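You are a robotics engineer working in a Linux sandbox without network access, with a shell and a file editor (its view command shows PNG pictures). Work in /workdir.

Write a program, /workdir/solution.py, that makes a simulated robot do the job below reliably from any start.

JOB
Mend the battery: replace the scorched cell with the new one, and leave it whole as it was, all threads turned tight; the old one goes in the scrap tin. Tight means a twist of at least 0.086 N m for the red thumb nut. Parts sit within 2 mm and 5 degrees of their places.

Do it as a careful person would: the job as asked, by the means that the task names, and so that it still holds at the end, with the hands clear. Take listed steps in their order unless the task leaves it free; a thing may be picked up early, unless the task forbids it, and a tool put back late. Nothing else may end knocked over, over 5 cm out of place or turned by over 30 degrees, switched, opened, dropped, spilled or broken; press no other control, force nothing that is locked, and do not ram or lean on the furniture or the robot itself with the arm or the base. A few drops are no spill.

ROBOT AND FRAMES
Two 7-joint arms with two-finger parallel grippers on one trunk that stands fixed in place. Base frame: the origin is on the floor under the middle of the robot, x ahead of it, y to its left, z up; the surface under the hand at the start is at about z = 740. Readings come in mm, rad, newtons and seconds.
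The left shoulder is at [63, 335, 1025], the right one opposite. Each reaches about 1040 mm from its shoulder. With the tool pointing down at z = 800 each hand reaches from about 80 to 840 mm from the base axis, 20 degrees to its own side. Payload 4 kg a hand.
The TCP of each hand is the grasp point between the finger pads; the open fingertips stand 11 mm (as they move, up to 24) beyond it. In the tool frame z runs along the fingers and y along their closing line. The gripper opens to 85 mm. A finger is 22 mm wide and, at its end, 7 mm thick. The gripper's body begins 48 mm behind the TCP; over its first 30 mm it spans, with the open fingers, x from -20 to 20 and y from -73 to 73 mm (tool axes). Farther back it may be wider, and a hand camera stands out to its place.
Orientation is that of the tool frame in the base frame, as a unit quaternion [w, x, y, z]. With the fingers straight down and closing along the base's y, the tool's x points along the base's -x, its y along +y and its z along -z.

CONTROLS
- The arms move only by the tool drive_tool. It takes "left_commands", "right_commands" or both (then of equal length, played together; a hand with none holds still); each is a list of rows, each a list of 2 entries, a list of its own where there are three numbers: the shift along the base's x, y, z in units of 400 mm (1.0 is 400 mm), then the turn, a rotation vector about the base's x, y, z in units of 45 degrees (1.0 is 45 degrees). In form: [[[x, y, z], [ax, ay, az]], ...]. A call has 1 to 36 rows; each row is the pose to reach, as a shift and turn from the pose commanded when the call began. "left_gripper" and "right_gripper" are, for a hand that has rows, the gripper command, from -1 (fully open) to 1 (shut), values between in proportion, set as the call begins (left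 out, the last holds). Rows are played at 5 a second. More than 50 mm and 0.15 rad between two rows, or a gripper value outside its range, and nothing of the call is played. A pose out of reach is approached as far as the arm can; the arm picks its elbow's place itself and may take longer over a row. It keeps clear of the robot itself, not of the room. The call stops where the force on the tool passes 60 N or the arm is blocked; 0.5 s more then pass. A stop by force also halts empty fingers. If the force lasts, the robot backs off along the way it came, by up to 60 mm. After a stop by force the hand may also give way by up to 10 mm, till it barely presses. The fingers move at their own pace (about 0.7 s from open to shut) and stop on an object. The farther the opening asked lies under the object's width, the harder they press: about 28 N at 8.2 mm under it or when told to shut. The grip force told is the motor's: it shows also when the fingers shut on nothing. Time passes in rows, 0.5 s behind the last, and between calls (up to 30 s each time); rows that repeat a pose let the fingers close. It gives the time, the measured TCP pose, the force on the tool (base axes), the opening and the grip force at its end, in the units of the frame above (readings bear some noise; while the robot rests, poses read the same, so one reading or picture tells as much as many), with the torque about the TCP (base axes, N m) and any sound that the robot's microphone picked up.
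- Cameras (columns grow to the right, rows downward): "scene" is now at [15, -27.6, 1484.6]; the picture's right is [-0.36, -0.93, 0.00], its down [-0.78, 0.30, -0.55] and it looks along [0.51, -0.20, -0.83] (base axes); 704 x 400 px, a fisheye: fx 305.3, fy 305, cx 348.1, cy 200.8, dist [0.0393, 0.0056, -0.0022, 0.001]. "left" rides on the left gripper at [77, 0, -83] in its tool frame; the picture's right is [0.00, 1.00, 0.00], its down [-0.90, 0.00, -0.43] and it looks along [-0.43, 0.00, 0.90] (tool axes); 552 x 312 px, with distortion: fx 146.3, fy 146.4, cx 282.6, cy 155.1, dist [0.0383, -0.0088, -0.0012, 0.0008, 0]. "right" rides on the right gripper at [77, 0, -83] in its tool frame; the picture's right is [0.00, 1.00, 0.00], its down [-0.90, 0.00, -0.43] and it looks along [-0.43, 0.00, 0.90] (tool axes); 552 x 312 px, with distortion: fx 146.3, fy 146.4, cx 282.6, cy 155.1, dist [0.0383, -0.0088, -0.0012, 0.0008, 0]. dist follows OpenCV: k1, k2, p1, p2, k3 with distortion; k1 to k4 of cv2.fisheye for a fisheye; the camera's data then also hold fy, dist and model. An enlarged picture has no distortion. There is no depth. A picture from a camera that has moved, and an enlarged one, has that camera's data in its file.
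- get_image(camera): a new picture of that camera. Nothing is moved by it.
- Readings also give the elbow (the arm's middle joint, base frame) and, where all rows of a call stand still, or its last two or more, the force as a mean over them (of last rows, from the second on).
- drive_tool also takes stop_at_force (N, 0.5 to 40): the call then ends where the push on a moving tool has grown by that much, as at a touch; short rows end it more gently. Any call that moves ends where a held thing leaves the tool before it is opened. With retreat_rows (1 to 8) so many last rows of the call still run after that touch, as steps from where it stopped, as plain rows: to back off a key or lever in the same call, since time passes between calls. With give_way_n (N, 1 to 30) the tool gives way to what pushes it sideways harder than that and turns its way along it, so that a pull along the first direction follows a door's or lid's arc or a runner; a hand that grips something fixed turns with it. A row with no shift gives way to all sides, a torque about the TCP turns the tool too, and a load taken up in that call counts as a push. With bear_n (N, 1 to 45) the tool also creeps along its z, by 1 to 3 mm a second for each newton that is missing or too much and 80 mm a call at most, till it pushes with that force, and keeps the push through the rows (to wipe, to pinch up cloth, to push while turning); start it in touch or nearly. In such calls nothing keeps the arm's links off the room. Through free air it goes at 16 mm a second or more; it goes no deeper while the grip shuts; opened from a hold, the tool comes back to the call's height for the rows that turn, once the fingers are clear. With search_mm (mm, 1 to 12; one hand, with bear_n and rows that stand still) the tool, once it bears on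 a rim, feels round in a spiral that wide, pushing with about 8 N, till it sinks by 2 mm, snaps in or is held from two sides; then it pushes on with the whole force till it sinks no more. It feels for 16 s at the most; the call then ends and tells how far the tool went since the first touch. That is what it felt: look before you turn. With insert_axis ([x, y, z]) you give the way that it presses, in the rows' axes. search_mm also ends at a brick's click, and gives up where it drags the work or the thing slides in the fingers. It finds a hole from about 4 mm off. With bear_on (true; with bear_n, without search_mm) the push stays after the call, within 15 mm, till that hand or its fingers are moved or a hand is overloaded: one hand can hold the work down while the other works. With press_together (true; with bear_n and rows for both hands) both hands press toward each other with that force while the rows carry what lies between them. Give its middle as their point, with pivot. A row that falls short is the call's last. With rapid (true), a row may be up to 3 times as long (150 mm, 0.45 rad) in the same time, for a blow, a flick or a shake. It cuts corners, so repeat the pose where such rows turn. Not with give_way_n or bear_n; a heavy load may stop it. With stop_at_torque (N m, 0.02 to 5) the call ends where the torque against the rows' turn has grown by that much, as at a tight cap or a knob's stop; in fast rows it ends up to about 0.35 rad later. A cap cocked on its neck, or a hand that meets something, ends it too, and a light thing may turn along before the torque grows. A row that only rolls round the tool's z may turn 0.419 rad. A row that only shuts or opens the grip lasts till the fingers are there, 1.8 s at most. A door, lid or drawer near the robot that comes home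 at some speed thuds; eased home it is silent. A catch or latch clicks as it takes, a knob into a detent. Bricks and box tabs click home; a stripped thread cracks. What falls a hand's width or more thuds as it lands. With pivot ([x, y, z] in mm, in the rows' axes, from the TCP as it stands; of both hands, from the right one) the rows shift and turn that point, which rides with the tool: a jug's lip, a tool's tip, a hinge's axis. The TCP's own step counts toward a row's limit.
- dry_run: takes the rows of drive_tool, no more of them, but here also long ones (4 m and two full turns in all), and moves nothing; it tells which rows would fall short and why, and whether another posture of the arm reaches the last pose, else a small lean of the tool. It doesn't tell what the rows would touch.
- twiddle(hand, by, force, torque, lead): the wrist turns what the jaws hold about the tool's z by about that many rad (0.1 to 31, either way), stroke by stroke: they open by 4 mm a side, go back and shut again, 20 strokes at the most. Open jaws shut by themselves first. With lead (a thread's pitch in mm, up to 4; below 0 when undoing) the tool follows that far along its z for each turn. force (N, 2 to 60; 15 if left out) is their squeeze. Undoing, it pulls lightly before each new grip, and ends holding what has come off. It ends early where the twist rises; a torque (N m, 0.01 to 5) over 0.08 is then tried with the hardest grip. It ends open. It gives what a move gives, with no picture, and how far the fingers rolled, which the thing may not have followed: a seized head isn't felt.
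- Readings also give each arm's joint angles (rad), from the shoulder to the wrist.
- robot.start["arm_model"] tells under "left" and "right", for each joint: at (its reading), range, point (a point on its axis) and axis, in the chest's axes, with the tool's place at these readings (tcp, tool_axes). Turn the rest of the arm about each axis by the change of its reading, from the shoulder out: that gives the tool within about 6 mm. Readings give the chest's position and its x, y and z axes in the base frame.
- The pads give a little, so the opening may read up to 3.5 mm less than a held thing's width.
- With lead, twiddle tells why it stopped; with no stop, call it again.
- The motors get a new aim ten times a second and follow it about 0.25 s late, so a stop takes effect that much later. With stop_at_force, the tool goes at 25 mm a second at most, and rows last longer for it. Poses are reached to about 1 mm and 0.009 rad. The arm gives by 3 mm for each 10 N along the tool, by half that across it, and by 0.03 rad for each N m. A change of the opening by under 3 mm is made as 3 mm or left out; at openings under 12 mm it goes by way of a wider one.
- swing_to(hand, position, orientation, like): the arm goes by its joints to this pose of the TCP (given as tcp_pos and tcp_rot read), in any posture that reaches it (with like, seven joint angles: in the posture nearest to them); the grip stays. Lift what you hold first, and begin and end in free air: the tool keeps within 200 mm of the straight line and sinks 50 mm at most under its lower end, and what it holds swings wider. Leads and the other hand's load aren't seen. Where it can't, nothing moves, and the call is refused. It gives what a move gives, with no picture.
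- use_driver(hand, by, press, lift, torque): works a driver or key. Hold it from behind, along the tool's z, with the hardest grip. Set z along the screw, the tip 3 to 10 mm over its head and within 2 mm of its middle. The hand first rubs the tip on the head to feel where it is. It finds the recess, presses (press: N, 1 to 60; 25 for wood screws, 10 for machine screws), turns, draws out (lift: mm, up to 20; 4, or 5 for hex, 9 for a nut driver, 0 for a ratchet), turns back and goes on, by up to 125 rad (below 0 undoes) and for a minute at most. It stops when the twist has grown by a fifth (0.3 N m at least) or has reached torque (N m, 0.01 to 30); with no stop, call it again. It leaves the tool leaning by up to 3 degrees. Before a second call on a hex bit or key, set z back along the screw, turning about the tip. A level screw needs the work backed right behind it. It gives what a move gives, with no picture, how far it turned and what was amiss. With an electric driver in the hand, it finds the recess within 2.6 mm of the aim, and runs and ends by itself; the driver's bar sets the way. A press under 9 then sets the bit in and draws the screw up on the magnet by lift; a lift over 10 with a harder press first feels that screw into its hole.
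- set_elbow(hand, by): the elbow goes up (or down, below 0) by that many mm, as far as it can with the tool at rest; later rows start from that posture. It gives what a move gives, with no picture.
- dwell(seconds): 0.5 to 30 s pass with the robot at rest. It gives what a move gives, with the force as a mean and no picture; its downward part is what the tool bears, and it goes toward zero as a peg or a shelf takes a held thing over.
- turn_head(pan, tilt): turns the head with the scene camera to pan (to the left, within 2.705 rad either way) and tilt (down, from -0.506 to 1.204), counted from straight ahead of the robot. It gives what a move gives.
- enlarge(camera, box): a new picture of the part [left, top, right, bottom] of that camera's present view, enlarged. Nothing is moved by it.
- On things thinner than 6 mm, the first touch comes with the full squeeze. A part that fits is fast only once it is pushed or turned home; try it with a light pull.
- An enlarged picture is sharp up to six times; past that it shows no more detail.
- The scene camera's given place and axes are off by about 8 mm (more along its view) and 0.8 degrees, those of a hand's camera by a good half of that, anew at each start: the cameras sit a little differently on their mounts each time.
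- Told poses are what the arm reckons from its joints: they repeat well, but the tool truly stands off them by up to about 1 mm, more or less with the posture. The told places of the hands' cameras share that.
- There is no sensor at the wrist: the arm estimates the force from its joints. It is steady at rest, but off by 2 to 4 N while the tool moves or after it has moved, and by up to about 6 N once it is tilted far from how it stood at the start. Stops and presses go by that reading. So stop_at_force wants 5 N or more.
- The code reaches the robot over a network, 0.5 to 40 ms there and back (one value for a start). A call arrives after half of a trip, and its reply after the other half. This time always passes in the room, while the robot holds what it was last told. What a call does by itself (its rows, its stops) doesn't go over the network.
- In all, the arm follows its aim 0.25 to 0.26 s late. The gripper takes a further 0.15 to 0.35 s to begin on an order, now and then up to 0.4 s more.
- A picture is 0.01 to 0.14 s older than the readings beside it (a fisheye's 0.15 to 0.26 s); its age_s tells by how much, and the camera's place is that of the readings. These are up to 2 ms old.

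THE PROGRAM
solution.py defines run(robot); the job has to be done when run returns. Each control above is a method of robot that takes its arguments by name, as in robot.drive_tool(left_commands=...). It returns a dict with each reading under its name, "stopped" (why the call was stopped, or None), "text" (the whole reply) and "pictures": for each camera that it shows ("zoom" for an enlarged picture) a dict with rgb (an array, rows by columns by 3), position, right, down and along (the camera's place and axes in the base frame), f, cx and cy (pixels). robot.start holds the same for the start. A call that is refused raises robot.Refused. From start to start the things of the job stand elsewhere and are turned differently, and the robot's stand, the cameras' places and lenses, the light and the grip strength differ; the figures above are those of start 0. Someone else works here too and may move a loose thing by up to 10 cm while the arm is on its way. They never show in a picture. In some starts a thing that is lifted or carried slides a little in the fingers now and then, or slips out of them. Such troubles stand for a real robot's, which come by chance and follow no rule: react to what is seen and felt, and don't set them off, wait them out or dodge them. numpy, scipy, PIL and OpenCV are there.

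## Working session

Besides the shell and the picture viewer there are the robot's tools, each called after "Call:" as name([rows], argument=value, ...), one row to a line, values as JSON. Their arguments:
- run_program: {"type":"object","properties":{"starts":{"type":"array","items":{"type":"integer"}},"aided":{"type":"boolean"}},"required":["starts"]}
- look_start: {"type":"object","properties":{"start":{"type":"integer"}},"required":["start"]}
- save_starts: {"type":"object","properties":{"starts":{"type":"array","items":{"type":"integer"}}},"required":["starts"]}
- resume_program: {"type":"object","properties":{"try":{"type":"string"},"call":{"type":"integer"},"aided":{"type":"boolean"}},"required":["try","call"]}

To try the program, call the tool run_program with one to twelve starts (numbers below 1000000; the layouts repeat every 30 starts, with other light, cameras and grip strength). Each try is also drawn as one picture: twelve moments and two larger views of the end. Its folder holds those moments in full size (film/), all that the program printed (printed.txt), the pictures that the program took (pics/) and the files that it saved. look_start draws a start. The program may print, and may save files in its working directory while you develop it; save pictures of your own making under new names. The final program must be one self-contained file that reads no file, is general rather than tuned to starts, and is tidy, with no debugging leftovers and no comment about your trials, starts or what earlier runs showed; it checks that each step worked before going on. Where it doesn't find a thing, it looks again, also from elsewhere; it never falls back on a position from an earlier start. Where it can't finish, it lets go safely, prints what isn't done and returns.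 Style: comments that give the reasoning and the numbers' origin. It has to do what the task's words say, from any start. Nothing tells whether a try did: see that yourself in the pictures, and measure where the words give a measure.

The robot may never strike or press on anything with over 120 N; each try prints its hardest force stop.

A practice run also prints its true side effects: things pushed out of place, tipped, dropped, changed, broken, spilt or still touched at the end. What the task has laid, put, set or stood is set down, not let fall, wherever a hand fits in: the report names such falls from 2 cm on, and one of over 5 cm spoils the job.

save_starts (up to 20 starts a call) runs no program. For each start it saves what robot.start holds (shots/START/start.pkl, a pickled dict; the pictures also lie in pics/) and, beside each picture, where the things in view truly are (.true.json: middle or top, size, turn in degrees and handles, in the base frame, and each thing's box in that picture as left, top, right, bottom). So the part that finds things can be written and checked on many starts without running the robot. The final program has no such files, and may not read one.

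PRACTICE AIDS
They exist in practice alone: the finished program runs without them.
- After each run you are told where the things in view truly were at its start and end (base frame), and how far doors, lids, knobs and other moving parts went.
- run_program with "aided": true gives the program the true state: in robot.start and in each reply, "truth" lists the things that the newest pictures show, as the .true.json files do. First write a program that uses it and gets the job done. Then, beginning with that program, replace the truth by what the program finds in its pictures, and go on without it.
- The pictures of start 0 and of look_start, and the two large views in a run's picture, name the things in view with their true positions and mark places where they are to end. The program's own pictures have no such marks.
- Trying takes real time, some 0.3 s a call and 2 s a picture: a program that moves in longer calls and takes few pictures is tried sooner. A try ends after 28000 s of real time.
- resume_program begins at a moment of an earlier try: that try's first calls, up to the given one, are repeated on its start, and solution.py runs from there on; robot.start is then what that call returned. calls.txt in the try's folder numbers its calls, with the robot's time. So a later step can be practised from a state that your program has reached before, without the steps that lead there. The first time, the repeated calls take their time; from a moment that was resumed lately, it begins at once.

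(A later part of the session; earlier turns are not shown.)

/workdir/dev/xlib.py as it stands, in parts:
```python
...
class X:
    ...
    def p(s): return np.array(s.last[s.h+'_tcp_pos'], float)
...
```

```bash
cd /workdir; cat runs/006*/printed.txt | sed 's/"right joints allow a turn about the tool.s z of://'
```

```text
[by] t=218.3 p=[428.8, -341.1, 843.1] yaw=37.6 z=[  0.76  -0.1  -57.29] F=[-0.1, 0.3, 1.1] T=[-0.03, -0.08, 0.03] w=22.0 gf=27.5 j7=2.932 stop=None [ [6.283, -0.349]"] pics=[]
[go] t=219.7 p=[329.1, -350.0, 830.0] yaw=37.6 z=[  0.62  -0.03 -57.3 ] F=[1.3, 0.5, -1.1] T=[0.01, -0.02, 0.02] w=22.0 gf=28.4 j7=2.812 stop=None [ [6.283, -0.698]"] pics=[]
[roll] t=222.3 p=[329.4, -349.4, 829.9] yaw=91.0 z=[  0.24   0.41 -57.3 ] F=[0.9, -1.8, 0.2] T=[0.23, 0.07, 0.1] w=22.0 gf=27.8 j7=3.061 stop=None ['right hand out of reach, approached as far as the arm can: row 3 (row 3: joint 6, 7 at its end (1 is at the shoulder); short by 1.0 mm and 0.244 rad)',  [6.283, 0.0]"] pics=[]
[go] t=223.1 p=[328.7, -349.2, 830.1] yaw=91.5 z=[  0.73   0.25 -57.29] F=[-0.2, -1.3, 1.7] T=[0.1, -0.12, -0.01] w=22.0 gf=27.7 j7=3.06 stop=None ['right hand out of reach, approached as far as the arm can: row 1 (row 1: joint 6, 7 at its end (1 is at the shoulder); short by 3.0 mm and 0.14 rad)',  [6.283, 0.0]"] pics=[]
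[by] t=226.1 p=[328.4, -349.0, 814.8] yaw=91.5 z=[  0.73   0.25 -57.29] F=[-0.9, 0.1, 2.0] T=[-0.07, -0.17, 0.16] w=22.0 gf=27.6 j7=3.065 stop=None [ [6.283, 0.0]"] pics=[]
[grip] t=227.6 p=[328.3, -348.8, 814.7] yaw=91.1 z=[  0.65   0.33 -57.3 ] F=[-0.9, -1.1, 1.3] T=[0.02, -0.18, -0.06] w=36.0 gf=0.0 j7=3.06 stop=None [ [6.283, 0.0]"] pics=[]
[by] t=228.7 p=[328.6, -349.6, 884.5] yaw=91.1 z=[  0.65   0.33 -57.3 ] F=[0.7, -0.9, 0.3] T=[0.11, -0.09, 0.0] w=36.0 gf=0.0 j7=3.053 stop=None [ [6.283, 0.0]"] pics=[]
[go] t=230.2 p=[327.9, -348.1, 884.4] yaw=91.7 z=[  0.73   0.25 -57.29] F=[0.8, -1.7, 1.4] T=[0.28, 0.09, 0.03] w=36.0 gf=0.0 j7=3.054 stop=None ['right hand out of reach, approached as far as the arm can: row 1 (row 1: joint 6, 7 at its end (1 is at the shoulder); short by 10.0 mm and 0.14 rad)',  [6.283, 0.0]"] pics=[]
[roll] t=230.9 p=[327.7, -347.4, 884.6] yaw=92.5 z=[  0.72   0.26 -57.29] F=[-0.9, -0.9, 1.6] T=[0.14, -0.18, 0.17] w=36.0 gf=0.2 j7=3.063 stop=None ['right hand out of reach, approached as far as the arm can: row 1 (row 1: joint 6, 7 at its end (1 is at the shoulder); short by 1.0 mm and 0.367 rad)',  [6.283, 0.0]"] pics=[]
[go] t=234.0 p=[376.1, -393.0, 839.7] yaw=33.5 z=[  0.18  -0.19 -57.3 ] F=[0.9, 0.2, 1.4] T=[0.02, 0.02, 0.04] w=36.0 gf=0.0 j7=2.512 stop=stopped in row 10 (right hand): the arm was blocked (upper arm on something outside); the commanded pose is now the measured one [ [6.283, -0.524]", 'the right upper arm leant on something, up to 67 N', 'hardest press of base, trunk or arm so far: 66 N', 'stops so far: 1', 'stopped in row 10 (right hand): the arm was blocked (upper arm on something outside); the commanded pose is now the measured one'] pics=[]
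     battery case [417.0, -403.0, 772.0] -100.0 0
     red thumb nut [329.0, -351.0, 756.0] 91.0 0
     red thumb nut [407.0, -464.0, 793.0] -100.0 0
[grip] t=235.9 p=[376.1, -393.1, 839.8] yaw=33.5 z=[  0.18  -0.19 -57.3 ] F=[0.9, 0.2, 1.3] T=[0.01, 0.01, 0.04] w=0.0 gf=22.4 j7=2.512 stop=None [ [6.283, -0.524]", 'hardest press of base, trunk or arm so far: 66 N', 'stops so far: 1'] pics=[]
[roll] t=237.5 p=[375.3, -392.8, 839.4] yaw=73.0 z=[  0.16  -0.02 -57.3 ] F=[0.2, -0.3, 0.7] T=[-0.05, 0.13, 0.08] w=0.0 gf=22.2 j7=3.063 stop=None ['right hand out of reach, approached as far as the arm can: row 2 (row 2: joint 6, 7 at its end (1 is at the shoulder); short by 1.0 mm and 0.087 rad)',  [6.283, 0.0]", 'hardest press of base, trunk or arm so far: 66 N', 'stops so far: 1'] pics=[]
[dwell] t=238.5 p=[375.4, -392.9, 839.7] yaw=72.9 z=[  0.14  -0.18 -57.3 ] F=[0.2, -0.3, 0.7] T=[-0.05, 0.14, 0.08] w=0.0 gf=22.3 j7=3.061 stop=None ['hardest press of base, trunk or arm so far: 66 N', 'stops so far: 1'] pics=[]
[by] t=239.4 p=[375.3, -392.9, 840.8] yaw=72.8 z=[  0.14  -0.18 -57.3 ] F=[1.3, -0.4, 1.7] T=[0.05, 0.19, 0.12] w=0.0 gf=22.5 j7=3.061 stop=None [ [6.283, 0.0]", 'hardest press of base, trunk or arm so far: 66 N', 'stops so far: 1'] pics=[]
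     battery case [417.0, -403.0, 772.0] -100.0 0
     red thumb nut [329.0, -351.0, 756.0] 91.0 0
     red thumb nut [407.0, -464.0, 793.0] -100.0 0
[by] t=240.3 p=[375.5, -392.8, 839.8] yaw=72.9 z=[  0.14  -0.18 -57.3 ] F=[0.2, -1.8, 2.1] T=[0.29, -0.02, 0.06] w=0.0 gf=22.3 j7=3.061 stop=None [ [6.283, 0.0]", 'hardest press of base, trunk or arm so far: 66 N', 'stops so far: 1'] pics=[]
[grip] t=242.0 p=[375.5, -392.8, 839.8] yaw=72.9 z=[  0.14  -0.18 -57.3 ] F=[0.3, -1.8, 2.0] T=[0.28, -0.01, 0.06] w=30.0 gf=0.1 j7=3.061 stop=None [ [6.283, 0.0]", 'hardest press of base, trunk or arm so far: 66 N', 'stops so far: 1'] pics=[]
[roll] t=246.8 p=[375.6, -392.5, 839.5] yaw=102.8 z=[  0.39   0.13 -57.3 ] F=[0.4, -0.6, 1.8] T=[0.03, 0.01, 0.11] w=30.0 gf=0.1 j7=-0.086 stop=None [ [3.316, -5.585]", 'hardest press of base, trunk or arm so far: 66 N', 'stops so far: 1'] pics=[]
[grip] t=248.5 p=[375.6, -392.5, 839.5] yaw=102.8 z=[  0.39   0.13 -57.3 ] F=[0.4, -0.6, 1.9] T=[0.02, 0.02, 0.11] w=0.0 gf=23.3 j7=-0.087 stop=None [ [3.316, -5.585]", 'hardest press of base, trunk or arm so far: 66 N', 'stops so far: 1'] pics=[]
[roll] t=253.5 p=[376.5, -392.5, 840.8] yaw=73.0 z=[  0.32  -0.05 -57.3 ] F=[-0.6, -0.6, 3.8] T=[-0.13, -0.08, 0.06] w=0.0 gf=22.5 j7=3.063 stop=None [ [6.283, 0.0]", 'hardest press of base, trunk or arm so far: 66 N', 'stops so far: 1'] pics=[]
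[dwell] t=254.5 p=[376.3, -392.4, 840.9] yaw=73.0 z=[  0.3   -0.21 -57.3 ] F=[-0.6, -0.6, 3.7] T=[-0.13, -0.07, 0.06] w=0.0 gf=22.4 j7=3.061 stop=None ['hardest press of base, trunk or arm so far: 66 N', 'stops so far: 1'] pics=[]
[by] t=255.4 p=[376.5, -392.3, 842.1] yaw=73.0 z=[  0.3   -0.21 -57.3 ] F=[-0.9, 0.9, 3.3] T=[-0.35, -0.08, 0.03] w=0.0 gf=22.3 j7=3.061 stop=None [ [6.283, 0.0]", 'hardest press of base, trunk or arm so far: 66 N', 'stops so far: 1'] pics=[]
     battery case [417.0, -403.0, 772.0] -100.0 0
     red thumb nut [329.0, -351.0, 756.0] 91.0 0
     red thumb nut [407.0, -464.0, 793.0] -100.0 0
[by] t=256.4 p=[376.2, -392.0, 841.0] yaw=73.0 z=[  0.3   -0.21 -57.3 ] F=[-0.3, 0.6, 2.6] T=[-0.29, 0.07, 0.07] w=0.0 gf=22.3 j7=3.061 stop=None [ [6.283, 0.0]", 'hardest press of base, trunk or arm so far: 66 N', 'stops so far: 1'] pics=[]
[grip] t=257.9 p=[376.2, -392.0, 841.0] yaw=73.0 z=[  0.3   -0.21 -57.3 ] F=[-0.4, 0.5, 2.6] T=[-0.28, 0.07, 0.07] w=30.0 gf=0.0 j7=3.061 stop=None [ [6.283, 0.0]", 'hardest press of base, trunk or arm so far: 66 N', 'stops so far: 1'] pics=[]
[roll] t=262.6 p=[375.7, -392.3, 841.0] yaw=102.9 z=[  0.09  -0.07 -57.3 ] F=[-0.4, -0.5, 0.5] T=[-0.01, -0.04, 0.19] w=30.0 gf=0.0 j7=-0.099 stop=None [ [3.316, -5.585]", 'hardest press of base, trunk or arm so far: 66 N', 'stops so far: 1'] pics=[]
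[grip] t=264.4 p=[375.8, -392.3, 841.0] yaw=102.8 z=[  0.09  -0.07 -57.3 ] F=[-0.1, -0.2, 1.2] T=[-0.11, -0.06, 0.16] w=0.0 gf=22.5 j7=-0.103 stop=None [ [3.316, -5.585]", 'hardest press of base, trunk or arm so far: 66 N', 'stops so far: 1'] pics=[]
[roll] t=269.6 p=[375.9, -392.9, 841.5] yaw=72.6 z=[  0.3   -0.21 -57.3 ] F=[-0.8, 0.0, 0.8] T=[0.02, -0.16, 0.01] w=0.0 gf=22.7 j7=3.058 stop=None [ [6.283, 0.0]", 'hardest press of base, trunk or arm so far: 66 N', 'stops so far: 1'] pics=[]
[dwell] t=270.6 p=[375.8, -393.0, 841.6] yaw=72.6 z=[  0.23  -0.12 -57.3 ] F=[-0.8, 0.0, 0.9] T=[0.02, -0.15, 0.02] w=0.0 gf=22.3 j7=3.056 stop=None ['hardest press of base, trunk or arm so far: 66 N', 'stops so far: 1'] pics=[]
[by] t=271.5 p=[375.5, -392.8, 843.0] yaw=72.6 z=[  0.23  -0.12 -57.3 ] F=[-0.6, 0.9, 0.5] T=[-0.09, 0.09, 0.1] w=0.0 gf=22.1 j7=3.054 stop=None [ [6.283, 0.0]", 'hardest press of base, trunk or arm so far: 66 N', 'stops so far: 1'] pics=[]
     battery case [417.0, -403.0, 772.0] -100.0 0
     red thumb nut [329.0, -351.0, 756.0] 91.0 0
     red thumb nut [407.0, -464.0, 793.0] -100.0 0
[by] t=272.4 p=[375.6, -392.9, 841.9] yaw=72.6 z=[  0.23  -0.12 -57.3 ] F=[-1.6, 0.3, 2.0] T=[-0.13, -0.17, 0.03] w=0.0 gf=22.0 j7=3.054 stop=None [ [6.283, 0.0]", 'hardest press of base, trunk or arm so far: 66 N', 'stops so far: 1'] pics=[]
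[grip] t=274.1 p=[375.6, -392.9, 841.9] yaw=73.2 z=[  0.3   -0.21 -57.3 ] F=[-1.2, -1.1, 1.3] T=[0.13, -0.12, 0.15] w=30.0 gf=0.0 j7=3.063 stop=None [ [6.283, 0.0]", 'hardest press of base, trunk or arm so far: 66 N', 'stops so far: 1'] pics=[]
[roll] t=278.9 p=[375.5, -392.4, 841.3] yaw=102.7 z=[  0.41  -0.04 -57.3 ] F=[1.8, 1.8, 1.1] T=[-0.28, 0.17, 0.05] w=30.0 gf=0.2 j7=-0.096 stop=None [ [3.316, -5.585]", 'hardest press of base, trunk or arm so far: 66 N', 'stops so far: 1'] pics=[]
[grip] t=280.6 p=[375.5, -392.5, 841.4] yaw=102.7 z=[  0.39   0.13 -57.3 ] F=[1.9, 1.8, 1.1] T=[-0.28, 0.18, 0.06] w=0.0 gf=22.8 j7=-0.096 stop=None [ [3.316, -5.585]", 'hardest press of base, trunk or arm so far: 66 N', 'stops so far: 1'] pics=[]
[roll] t=285.4 p=[375.6, -392.7, 842.4] yaw=72.8 z=[  0.32  -0.05 -57.3 ] F=[1.2, 1.1, 0.5] T=[-0.1, 0.15, 0.04] w=0.0 gf=22.6 j7=3.061 stop=None [ [6.283, 0.0]", 'hardest press of base, trunk or arm so far: 66 N', 'stops so far: 1'] pics=[]
[dwell] t=286.4 p=[375.3, -392.6, 842.5] yaw=72.8 z=[  0.3   -0.21 -57.3 ] F=[1.4, 0.9, 0.8] T=[-0.04, 0.19, -0.03] w=0.0 gf=22.6 j7=3.058 stop=None ['hardest press of base, trunk or arm so far: 66 N', 'stops so far: 1'] pics=[]
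[by] t=287.3 p=[375.5, -392.7, 843.5] yaw=72.8 z=[  0.14  -0.18 -57.3 ] F=[0.7, 0.8, 1.4] T=[-0.14, 0.08, 0.02] w=0.0 gf=22.9 j7=3.058 stop=None [ [6.283, 0.0]", 'hardest press of base, trunk or arm so far: 66 N', 'stops so far: 1'] pics=[]
     battery case [417.0, -403.0, 772.0] -100.0 0
     red thumb nut [329.0, -351.0, 756.0] 91.0 0
     red thumb nut [407.0, -464.0, 793.0] -100.0 0
[by] t=288.2 p=[375.5, -392.8, 842.4] yaw=72.8 z=[  0.14  -0.18 -57.3 ] F=[0.2, 0.2, -0.2] T=[-0.02, -0.02, 0.28] w=0.0 gf=22.7 j7=3.058 stop=None [ [6.283, 0.0]", 'hardest press of base, trunk or arm so far: 66 N', 'stops so far: 1'] pics=[]
[grip] t=289.9 p=[375.5, -392.8, 842.4] yaw=72.8 z=[  0.14  -0.18 -57.3 ] F=[0.2, 0.2, -0.2] T=[-0.02, -0.02, 0.29] w=30.0 gf=0.0 j7=3.058 stop=None [ [6.283, 0.0]", 'hardest press of base, trunk or arm so far: 66 N', 'stops so far: 1'] pics=[]
[roll] t=294.8 p=[376.2, -392.6, 842.0] yaw=102.9 z=[  0.32   0.04 -57.3 ] F=[0.9, -1.3, 1.5] T=[0.17, 0.01, -0.03] w=30.0 gf=0.1 j7=-0.115 stop=None [ [3.316, -5.585]", 'hardest press of base, trunk or arm so far: 66 N', 'stops so far: 1'] pics=[]
[grip] t=296.5 p=[376.1, -392.7, 842.0] yaw=102.9 z=[  0.32   0.04 -57.3 ] F=[0.9, -1.3, 1.6] T=[0.16, 0.0, -0.03] w=0.0 gf=22.7 j7=-0.115 stop=None [ [3.316, -5.585]", 'hardest press of base, trunk or arm so far: 66 N', 'stops so far: 1'] pics=[]
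[roll] t=301.3 p=[375.5, -393.5, 843.2] yaw=72.8 z=[  0.46  -0.23 -57.3 ] F=[0.1, -1.3, 1.2] T=[0.22, -0.03, -0.06] w=0.0 gf=22.2 j7=3.058 stop=None [ [6.283, 0.0]", 'hardest press of base, trunk or arm so far: 66 N', 'stops so far: 1'] pics=[]
[dwell] t=302.3 p=[375.4, -393.3, 843.3] yaw=72.6 z=[  0.36  -0.3  -57.3 ] F=[0.2, -1.3, 1.2] T=[0.21, -0.02, -0.07] w=0.0 gf=22.6 j7=3.054 stop=None ['hardest press of base, trunk or arm so far: 66 N', 'stops so far: 1'] pics=[]
[by] t=303.3 p=[375.8, -392.3, 844.4] yaw=72.6 z=[  0.27  -0.37 -57.3 ] F=[-0.5, -2.1, 1.1] T=[0.16, -0.15, 0.02] w=0.0 gf=23.1 j7=3.051 stop=None [ [6.283, 0.0]", 'hardest press of base, trunk or arm so far: 66 N', 'stops so far: 1'] pics=[]
     battery case [417.0, -403.0, 772.0] -100.0 0
     red thumb nut [329.0, -351.0, 756.0] 91.0 0
     red thumb nut [407.0, -464.0, 793.0] -100.0 0
[by] t=304.2 p=[375.6, -392.4, 843.2] yaw=72.6 z=[  0.36  -0.3  -57.3 ] F=[0.2, -1.5, -0.4] T=[0.1, 0.01, -0.02] w=0.0 gf=22.9 j7=3.053 stop=None [ [6.283, 0.0]", 'hardest press of base, trunk or arm so far: 66 N', 'stops so far: 1'] pics=[]
[grip] t=305.9 p=[375.6, -392.4, 843.2] yaw=72.6 z=[  0.36  -0.3  -57.3 ] F=[0.2, -1.5, -0.4] T=[0.1, 0.02, -0.01] w=30.0 gf=0.0 j7=3.053 stop=None [ [6.283, 0.0]", 'hardest press of base, trunk or arm so far: 66 N', 'stops so far: 1'] pics=[]
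[roll] t=310.7 p=[376.2, -393.2, 843.5] yaw=102.5 z=[  0.18  -0.14 -57.3 ] F=[0.8, -0.5, 0.8] T=[0.05, 0.17, 0.0] w=30.0 gf=0.0 j7=-0.129 stop=None [ [3.316, -5.585]", 'hardest press of base, trunk or arm so far: 66 N', 'stops so far: 1'] pics=[]
[grip] t=312.6 p=[375.8, -392.8, 843.4] yaw=103.0 z=[  0.18  -0.14 -57.3 ] F=[-0.1, -0.5, 0.8] T=[-0.09, 0.02, 0.12] w=0.0 gf=22.6 j7=-0.122 stop=None [ [3.316, -5.585]", 'hardest press of base, trunk or arm so far: 66 N', 'stops so far: 1'] pics=[]
[roll] t=317.6 p=[375.3, -392.8, 844.3] yaw=72.9 z=[  0.32  -0.05 -57.3 ] F=[-1.0, -2.1, 1.9] T=[0.36, -0.24, 0.0] w=0.0 gf=22.5 j7=3.061 stop=None [ [6.283, 0.0]", 'hardest press of base, trunk or arm so far: 66 N', 'stops so far: 1'] pics=[]
[dwell] t=318.6 p=[375.2, -392.8, 844.5] yaw=72.8 z=[  0.3   -0.21 -57.3 ] F=[-1.0, -2.1, 1.9] T=[0.35, -0.25, 0.01] w=0.0 gf=22.9 j7=3.058 stop=None ['hardest press of base, trunk or arm so far: 66 N', 'stops so far: 1'] pics=[]
[by] t=319.6 p=[375.5, -392.7, 845.6] yaw=72.8 z=[  0.32  -0.05 -57.3 ] F=[-0.2, -1.5, 2.1] T=[0.13, -0.15, -0.02] w=0.0 gf=22.3 j7=3.06 stop=None [ [6.283, 0.0]", 'hardest press of base, trunk or arm so far: 66 N', 'stops so far: 1'] pics=[]
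     battery case [417.0, -403.0, 772.0] -100.0 0
     red thumb nut [329.0, -351.0, 756.0] 91.0 0
     red thumb nut [407.0, -464.0, 793.0] -100.0 0
[by] t=320.5 p=[375.1, -392.6, 844.3] yaw=72.8 z=[  0.32  -0.05 -57.3 ] F=[-0.1, -1.5, 1.7] T=[0.08, -0.08, -0.02] w=0.0 gf=22.7 j7=3.06 stop=None [ [6.283, 0.0]", 'hardest press of base, trunk or arm so far: 66 N', 'stops so far: 1'] pics=[]
[grip] t=322.2 p=[375.1, -392.6, 844.3] yaw=72.8 z=[  0.32  -0.05 -57.3 ] F=[0.0, -1.5, 1.6] T=[0.09, -0.08, -0.03] w=30.0 gf=0.1 j7=3.06 stop=None [ [6.283, 0.0]", 'hardest press of base, trunk or arm so far: 66 N', 'stops so far: 1'] pics=[]
[roll] t=327.2 p=[375.4, -392.2, 844.4] yaw=102.8 z=[  0.48   0.05 -57.3 ] F=[-0.4, -0.4, 0.9] T=[-0.18, -0.06, 0.06] w=30.0 gf=0.0 j7=-0.609 stop=None [ [3.316, -5.585]", 'hardest press of base, trunk or arm so far: 66 N', 'stops so far: 1'] pics=[]
[grip] t=329.1 p=[375.4, -392.3, 844.4] yaw=102.8 z=[  0.48   0.05 -57.3 ] F=[-0.4, -0.4, 0.8] T=[-0.18, -0.05, 0.06] w=0.0 gf=22.0 j7=-0.609 stop=None [ [3.316, -5.585]", 'hardest press of base, trunk or arm so far: 66 N', 'stops so far: 1'] pics=[]
[roll] t=334.1 p=[375.4, -392.6, 844.8] yaw=72.6 z=[  0.32  -0.05 -57.3 ] F=[-1.1, -0.7, 1.2] T=[0.14, -0.12, -0.09] w=0.0 gf=22.3 j7=3.058 stop=None [ [6.283, 0.0]", 'hardest press of base, trunk or arm so far: 66 N', 'stops so far: 1'] pics=[]
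[dwell] t=335.2 p=[375.6, -392.7, 844.9] yaw=72.5 z=[  0.23  -0.12 -57.3 ] F=[-1.0, -0.6, 1.3] T=[0.15, -0.12, -0.09] w=0.0 gf=22.3 j7=3.056 stop=None ['hardest press of base, trunk or arm so far: 66 N', 'stops so far: 1'] pics=[]
[by] t=336.1 p=[375.6, -392.7, 847.0] yaw=73.0 z=[  0.32  -0.05 -57.3 ] F=[-1.1, -1.5, 0.0] T=[0.19, -0.17, -0.04] w=0.0 gf=22.9 j7=3.063 stop=None [ [6.283, 0.0]", 'hardest press of base, trunk or arm so far: 66 N', 'stops so far: 1'] pics=[]
     battery case [417.0, -403.0, 772.0] -100.0 0
     red thumb nut [329.0, -351.0, 756.0] 91.0 0
     red thumb nut [407.0, -464.0, 793.0] -100.0 0
[by] t=337.0 p=[375.7, -392.5, 845.4] yaw=73.0 z=[  0.16  -0.02 -57.3 ] F=[-0.4, -0.1, 0.6] T=[-0.04, -0.12, 0.04] w=0.0 gf=22.3 j7=3.065 stop=None [ [6.283, 0.0]", 'hardest press of base, trunk or arm so far: 66 N', 'stops so far: 1'] pics=[]
[grip] t=338.7 p=[375.7, -392.5, 845.4] yaw=73.0 z=[  0.16  -0.02 -57.3 ] F=[-0.4, -0.1, 0.5] T=[-0.04, -0.11, 0.03] w=30.0 gf=0.1 j7=3.065 stop=None [ [6.283, 0.0]", 'hardest press of base, trunk or arm so far: 66 N', 'stops so far: 1'] pics=[]
[roll] t=343.7 p=[375.9, -392.1, 845.2] yaw=102.9 z=[  0.27  -0.21 -57.3 ] F=[-0.2, -0.3, 3.4] T=[-0.13, -0.12, -0.07] w=30.0 gf=0.1 j7=-0.552 stop=None [ [3.316, -5.585]", 'hardest press of base, trunk or arm so far: 66 N', 'stops so far: 1'] pics=[]
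[grip] t=345.4 p=[375.9, -392.1, 845.3] yaw=102.9 z=[  0.27  -0.21 -57.3 ] F=[-0.1, -0.4, 3.4] T=[-0.12, -0.12, -0.07] w=0.0 gf=22.7 j7=-0.552 stop=None [ [3.316, -5.585]", 'hardest press of base, trunk or arm so far: 66 N', 'stops so far: 1'] pics=[]
[roll] t=350.4 p=[375.7, -392.1, 845.9] yaw=73.0 z=[  0.32  -0.05 -57.3 ] F=[-0.4, 1.1, 0.8] T=[-0.05, -0.04, 0.08] w=0.0 gf=22.7 j7=3.063 stop=None [ [6.283, 0.0]", 'hardest press of base, trunk or arm so far: 66 N', 'stops so far: 1'] pics=[]
[dwell] t=351.4 p=[375.6, -392.2, 845.9] yaw=72.9 z=[  0.32  -0.05 -57.3 ] F=[0.2, 0.4, 0.7] T=[0.05, 0.05, 0.09] w=0.0 gf=22.5 j7=3.061 stop=None ['hardest press of base, trunk or arm so far: 66 N', 'stops so far: 1'] pics=[]
[by] t=352.3 p=[375.7, -392.5, 847.0] yaw=72.9 z=[  0.32  -0.05 -57.3 ] F=[0.8, 0.0, -0.5] T=[-0.13, 0.03, 0.09] w=0.0 gf=22.5 j7=3.06 stop=None [ [6.283, 0.0]", 'hardest press of base, trunk or arm so far: 66 N', 'stops so far: 1'] pics=[]
     battery case [417.0, -403.0, 772.0] -100.0 0
     red thumb nut [329.0, -351.0, 756.0] 91.0 0
     red thumb nut [407.0, -464.0, 793.0] -100.0 0
[by] t=353.2 p=[375.5, -392.3, 845.9] yaw=72.9 z=[  0.32  -0.05 -57.3 ] F=[1.6, -0.1, -0.6] T=[-0.09, 0.22, 0.04] w=0.0 gf=22.9 j7=3.061 stop=None [ [6.283, 0.0]", 'hardest press of base, trunk or arm so far: 66 N', 'stops so far: 1'] pics=[]
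[grip] t=354.9 p=[375.5, -392.3, 845.9] yaw=72.9 z=[  0.32  -0.05 -57.3 ] F=[1.6, -0.1, -0.6] T=[-0.09, 0.21, 0.04] w=30.0 gf=0.0 j7=3.061 stop=None [ [6.283, 0.0]", 'hardest press of base, trunk or arm so far: 66 N', 'stops so far: 1'] pics=[]
[roll] t=359.9 p=[376.0, -392.2, 846.3] yaw=102.7 z=[  0.02  -0.16 -57.3 ] F=[0.3, -0.7, 0.8] T=[0.1, 0.0, 0.02] w=30.0 gf=0.1 j7=-0.499 stop=None [ [3.316, -5.585]", 'hardest press of base, trunk or arm so far: 66 N', 'stops so far: 1'] pics=[]
[grip] t=361.6 p=[376.0, -392.1, 846.0] yaw=102.7 z=[  0.09  -0.07 -57.3 ] F=[1.0, -1.0, 1.2] T=[0.08, 0.1, 0.0] w=0.0 gf=22.5 j7=-0.499 stop=None [ [3.316, -5.585]", 'hardest press of base, trunk or arm so far: 66 N', 'stops so far: 1'] pics=[]
[roll] t=366.7 p=[375.5, -392.5, 846.9] yaw=72.9 z=[  0.25   0.04 -57.3 ] F=[-0.6, -0.8, 2.9] T=[0.16, -0.14, 0.11] w=0.0 gf=22.5 j7=3.061 stop=None [ [6.283, 0.0]", 'hardest press of base, trunk or arm so far: 66 N', 'stops so far: 1'] pics=[]
[dwell] t=367.7 p=[375.6, -392.4, 847.3] yaw=72.8 z=[  0.14  -0.18 -57.3 ] F=[-0.2, -1.2, 2.1] T=[0.24, -0.02, 0.1] w=0.0 gf=22.4 j7=3.06 stop=None ['hardest press of base, trunk or arm so far: 66 N', 'stops so far: 1'] pics=[]
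[by] t=368.6 p=[375.9, -392.3, 848.2] yaw=72.8 z=[  0.14  -0.18 -57.3 ] F=[0.2, 0.3, 1.2] T=[-0.08, -0.01, 0.03] w=0.0 gf=23.4 j7=3.06 stop=None [ [6.283, 0.0]", 'hardest press of base, trunk or arm so far: 66 N', 'stops so far: 1'] pics=[]
     battery case [417.0, -403.0, 772.0] -100.0 0
     red thumb nut [329.0, -351.0, 756.0] 91.0 0
     red thumb nut [407.0, -464.0, 793.0] -100.0 0
[by] t=369.5 p=[375.7, -392.3, 847.0] yaw=72.8 z=[  0.14  -0.18 -57.3 ] F=[-0.9, -1.0, 0.9] T=[0.29, -0.14, -0.08] w=0.0 gf=22.6 j7=3.06 stop=None [ [6.283, 0.0]", 'hardest press of base, trunk or arm so far: 66 N', 'stops so far: 1'] pics=[]
[grip] t=371.2 p=[375.7, -392.3, 847.1] yaw=72.8 z=[  0.14  -0.18 -57.3 ] F=[-0.9, -1.0, 0.9] T=[0.29, -0.14, -0.07] w=30.0 gf=0.0 j7=3.06 stop=None [ [6.283, 0.0]", 'hardest press of base, trunk or arm so far: 66 N', 'stops so far: 1'] pics=[]
[roll] t=376.2 p=[376.0, -392.0, 846.8] yaw=102.8 z=[  0.18  -0.14 -57.3 ] F=[-2.2, 0.5, 1.6] T=[-0.07, -0.31, 0.01] w=30.0 gf=0.1 j7=-0.483 stop=None [ [3.316, -5.585]", 'hardest press of base, trunk or arm so far: 66 N', 'stops so far: 1'] pics=[]
```

View /workdir/runs/006_start2/film.png

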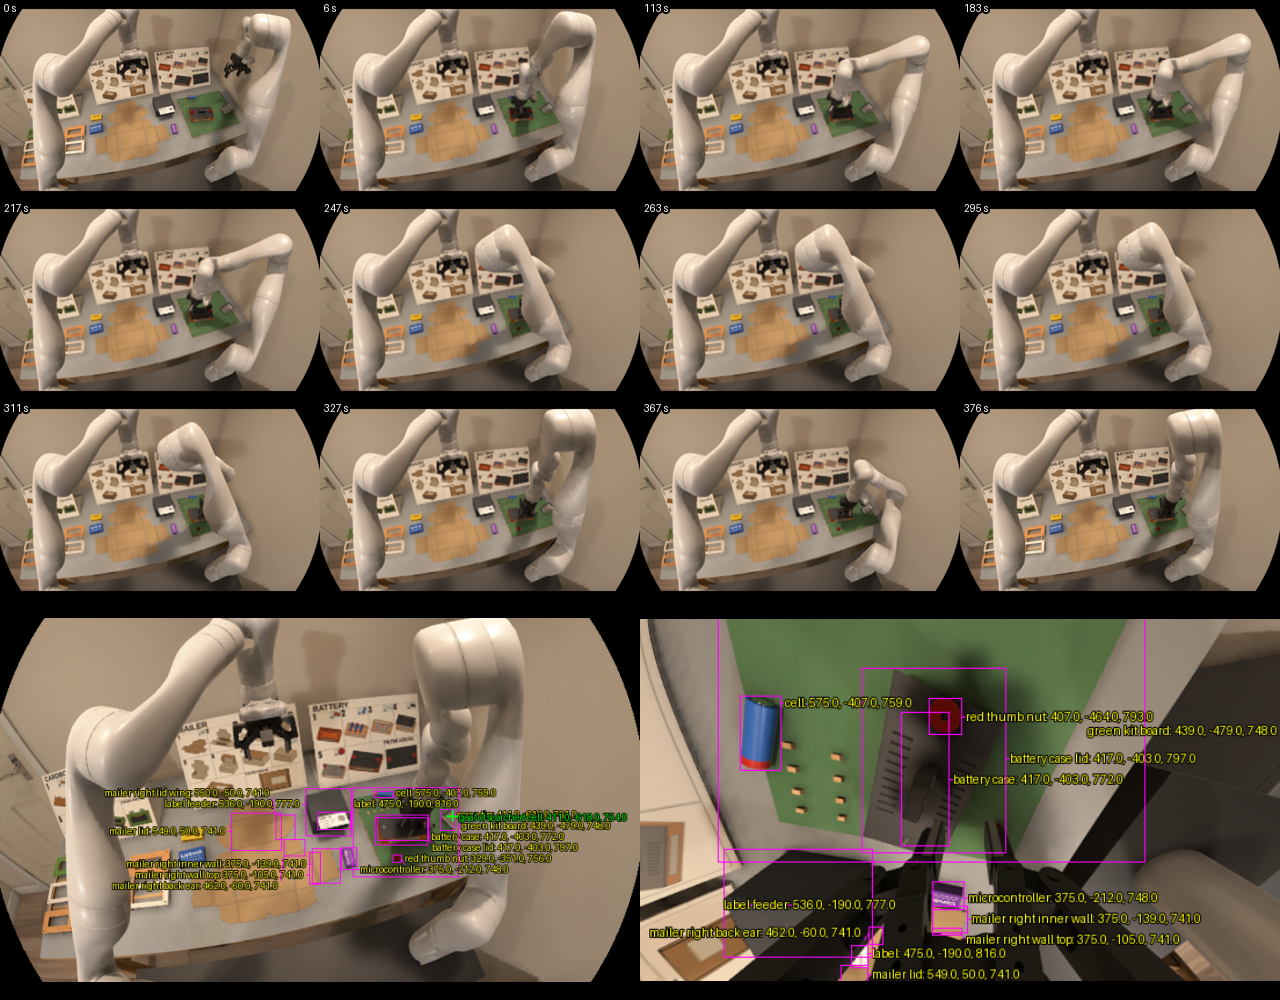

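```bash
cd /workdir; cat > dev/topview.py <<'EOF'
import pickle, numpy as np, cv2, sys
def project(p, P):
    d = P - p['position']
    v = np.stack([d@p['right'], d@p['down'], d@p['along']], -1)
    if p.get('model')=='fisheye':
        r=np.hypot(v[...,0],v[...,1]); th=np.arctan2(r,v[...,2]); k=p['dist']
        td=th*(1+k[0]*th**2+k[1]*th**4+k[2]*th**6+k[3]*th**8)
        return np.stack([p['f']*td*v[...,0]/r+p['cx'], p['fy']*td*v[...,1]/r+p['cy']],-1)
    x=v[...,0]/v[...,2]; y=v[...,1]/v[...,2]
    if p.get('model')=='radial':
        k=p['dist']; r2=x*x+y*y; s=1+k[0]*r2+k[1]*r2**2+k[4]*r2**3
        x,y=x*s+2*k[2]*x*y+k[3]*(r2+2*x*x), y*s+k[2]*(r2+2*y*y)+2*k[3]*x*y
    return np.stack([p['f']*x+p['cx'], p.get('fy',p['f'])*y+p['cy']],-1)
def top(p,z,x0=200,x1=900,y0=-900,y1=-100,s=2.0):
    X,Y=np.meshgrid(np.arange(x1,x0,-s),np.arange(y1,y0,-s),indexing='ij')
    u=project(p,np.stack([X,Y,np.full_like(X,z)],-1)).astype(np.float32)
    im=cv2.remap(np.ascontiguousarray(p['rgb'][:,:,::-1]),u[...,0],u[...,1],cv2.INTER_CUBIC)
    for y in range(y0,y1,100): cv2.line(im,(int((y1-y)/s),0),(int((y1-y)/s),8),(0,255,255)); cv2.putText(im,str(y),(int((y1-y)/s)-14,20),0,0.35,(0,255,255))
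    for x in range(x0,x1,100): cv2.line(im,(0,int((x1-x)/s)),(8,int((x1-x)/s)),(0,255,255)); cv2.putText(im,str(x),(10,int((x1-x)/s)),0,0.35,(0,255,255))
    return im
if __name__=='__main__':
    S=[1,2,3,6,8,9,11,17,18,22,23,27,5,7,26]
    ims=[]
    for s in S:
        im=top(pickle.load(open(f'shots/{s}/start.pkl','rb'))['pictures']['scene'],742.); cv2.putText(im,str(s),(50,50),0,0.7,(0,0,255),2); ims.append(im)
    cv2.imwrite('v/a.png',np.vstack([np.hstack(ims[i:i+5]) for i in range(0,15,5)]))
EOF
python3 dev/topview.py; python3 - <<'EOF'
import json
for s in range(30):
    for c in ['scene','right','left']:
        T=[t for t in json.load(open(f'/workdir/shots/{s}/pics/000_{c}.true.json'))['things'] if t['name'] in('green kit board','label feeder','microcontroller')]
        if T: print(s,[(t['name'][:5],t['centre'][:2],t['yaw']) for t in T]); break
EOF
```

```text
1 [('label', [536.0, -140.0], -90.0), ('green', [424.0, -421.0], -102.0)]
2 [('green', [439.0, -479.0], -91.0), ('label', [536.0, -190.0], -90.0)]
3 [('green', [522.0, -506.0], -92.0)]
4 [('green', [438.0, -475.0], -92.0), ('micro', [425.0, -212.0], -4.0)]
5 [('green', [423.0, -471.0], -94.0)]
7 [('green', [406.0, -416.0], -84.0), ('micro', [375.0, -162.0], -4.0)]
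8 [('green', [521.0, -494.0], -91.0)]
9 [('green', [474.0, -474.0], -91.0), ('label', [586.0, -190.0], -90.0)]
10 [('green', [498.0, -467.0], -92.0), ('micro', [425.0, -212.0], -4.0)]
11 [('green', [472.0, -519.0], -95.0)]
12 [('green', [470.0, -532.0], -80.0)]
13 [('label', [536.0, -140.0], -90.0), ('green', [443.0, -437.0], -89.0)]
14 [('label', [586.0, -190.0], -90.0)]
16 [('green', [399.0, -512.0], -85.0)]
17 [('green', [549.0, -499.0], -89.0)]
18 [('green', [479.0, -482.0], -93.0), ('label', [586.0, -190.0], -90.0)]
19 [('green', [449.0, -493.0], -81.0), ('label', [586.0, -190.0], -90.0)]
20 [('green', [471.0, -451.0], -91.0)]
21 [('green', [462.0, -467.0], -97.0), ('label', [586.0, -190.0], -90.0), ('micro', [425.0, -212.0], -4.0)]
22 [('green', [477.0, -458.0], -93.0), ('label', [586.0, -190.0], -90.0)]
23 [('green', [442.0, -509.0], -96.0)]
24 [('green', [461.0, -469.0], -81.0)]
26 [('label', [536.0, -140.0], -90.0), ('green', [432.0, -410.0], -93.0), ('micro', [375.0, -162.0], -4.0)]
27 [('green', [498.0, -537.0], -94.0)]
29 [('green', [431.0, -479.0], -85.0), ('label', [536.0, -190.0], -90.0)]
```

View /workdir/v/a.png

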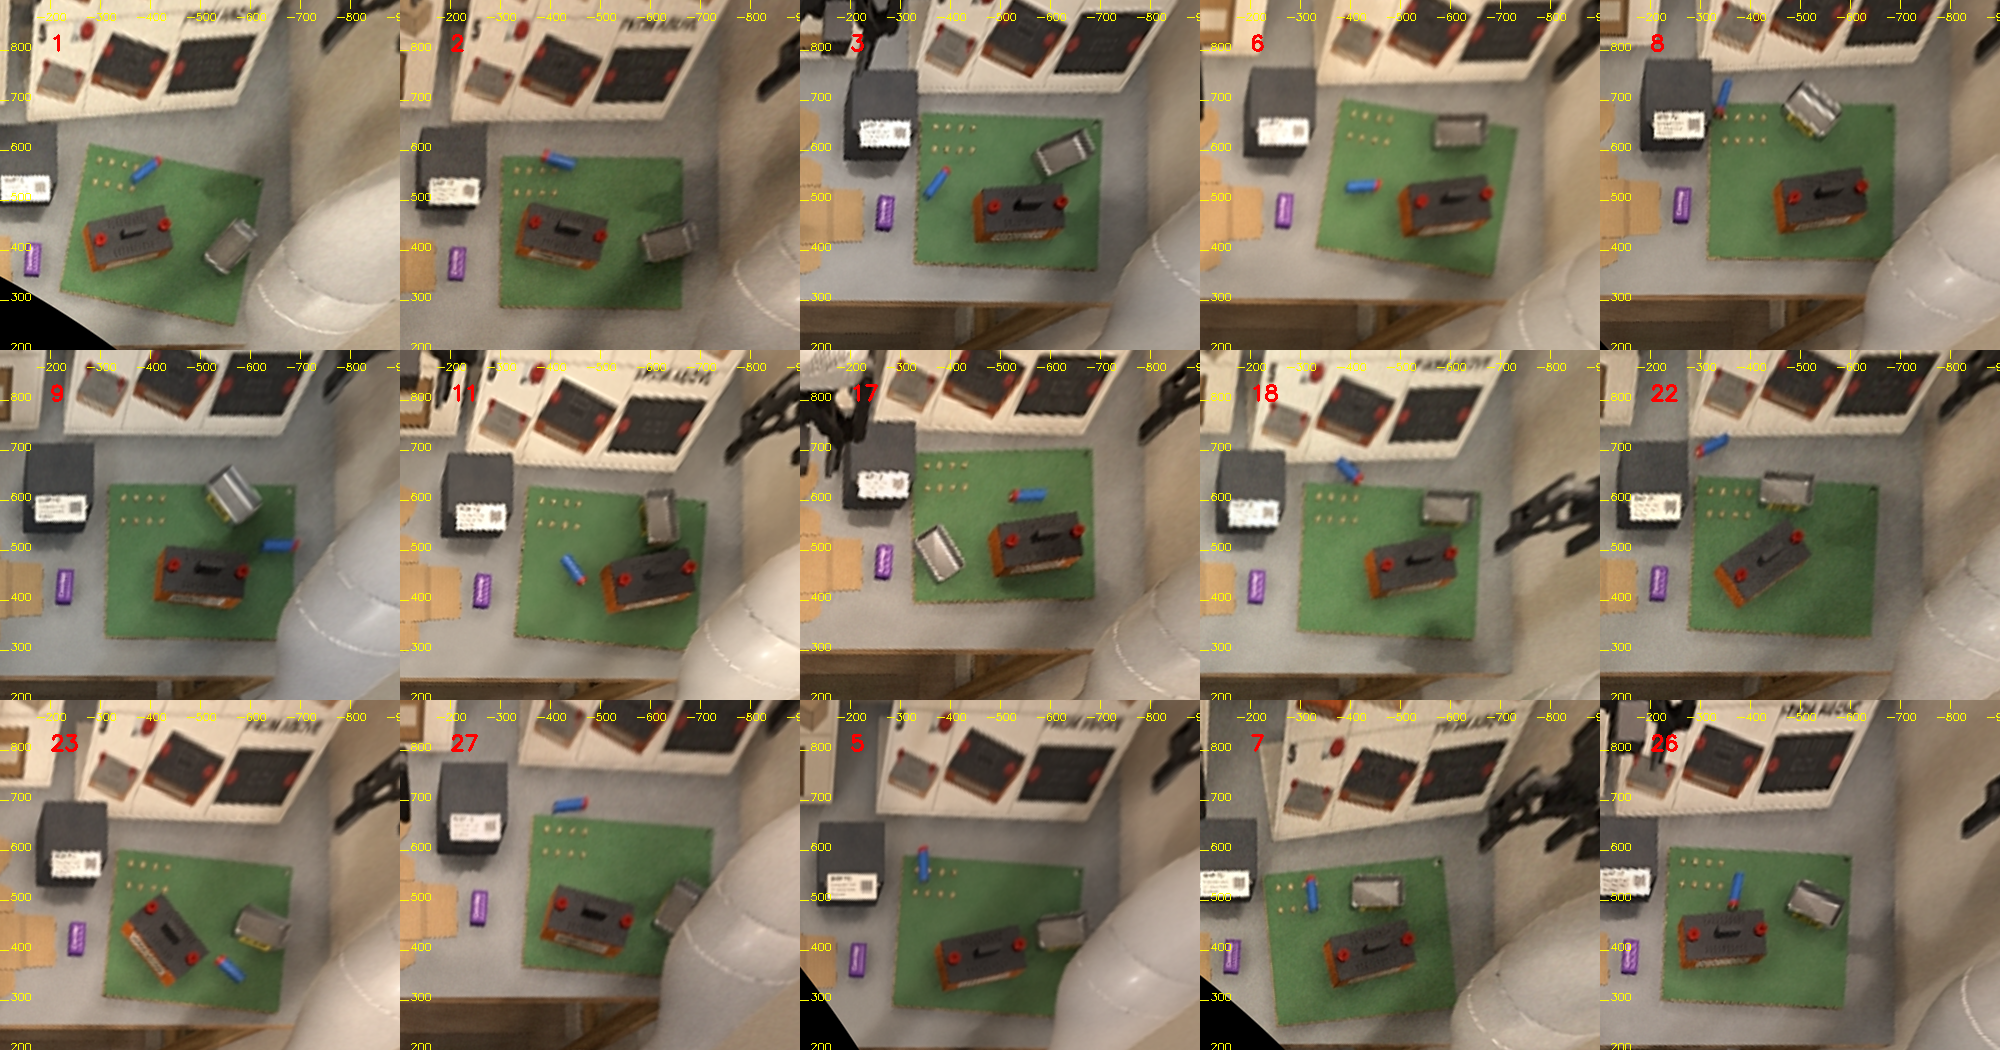

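```bash
cd /workdir; python3 - <<'EOF'
import sys; sys.path.insert(0,'dev')
from topview import *
ims=[]
for s in [0,18,2,9]:
    d=pickle.load(open(f'shots/{s}/start.pkl','rb'))
    for c in ['right','scene']:
        ims.append(top(d['pictures'][c],0.,-500,500,-1100,-300,2.0))
cv2.imwrite('v/a.png',np.vstack([np.hstack(ims[0::2]),np.hstack(ims[1::2])]))
EOF
```

```text
(no output)
```

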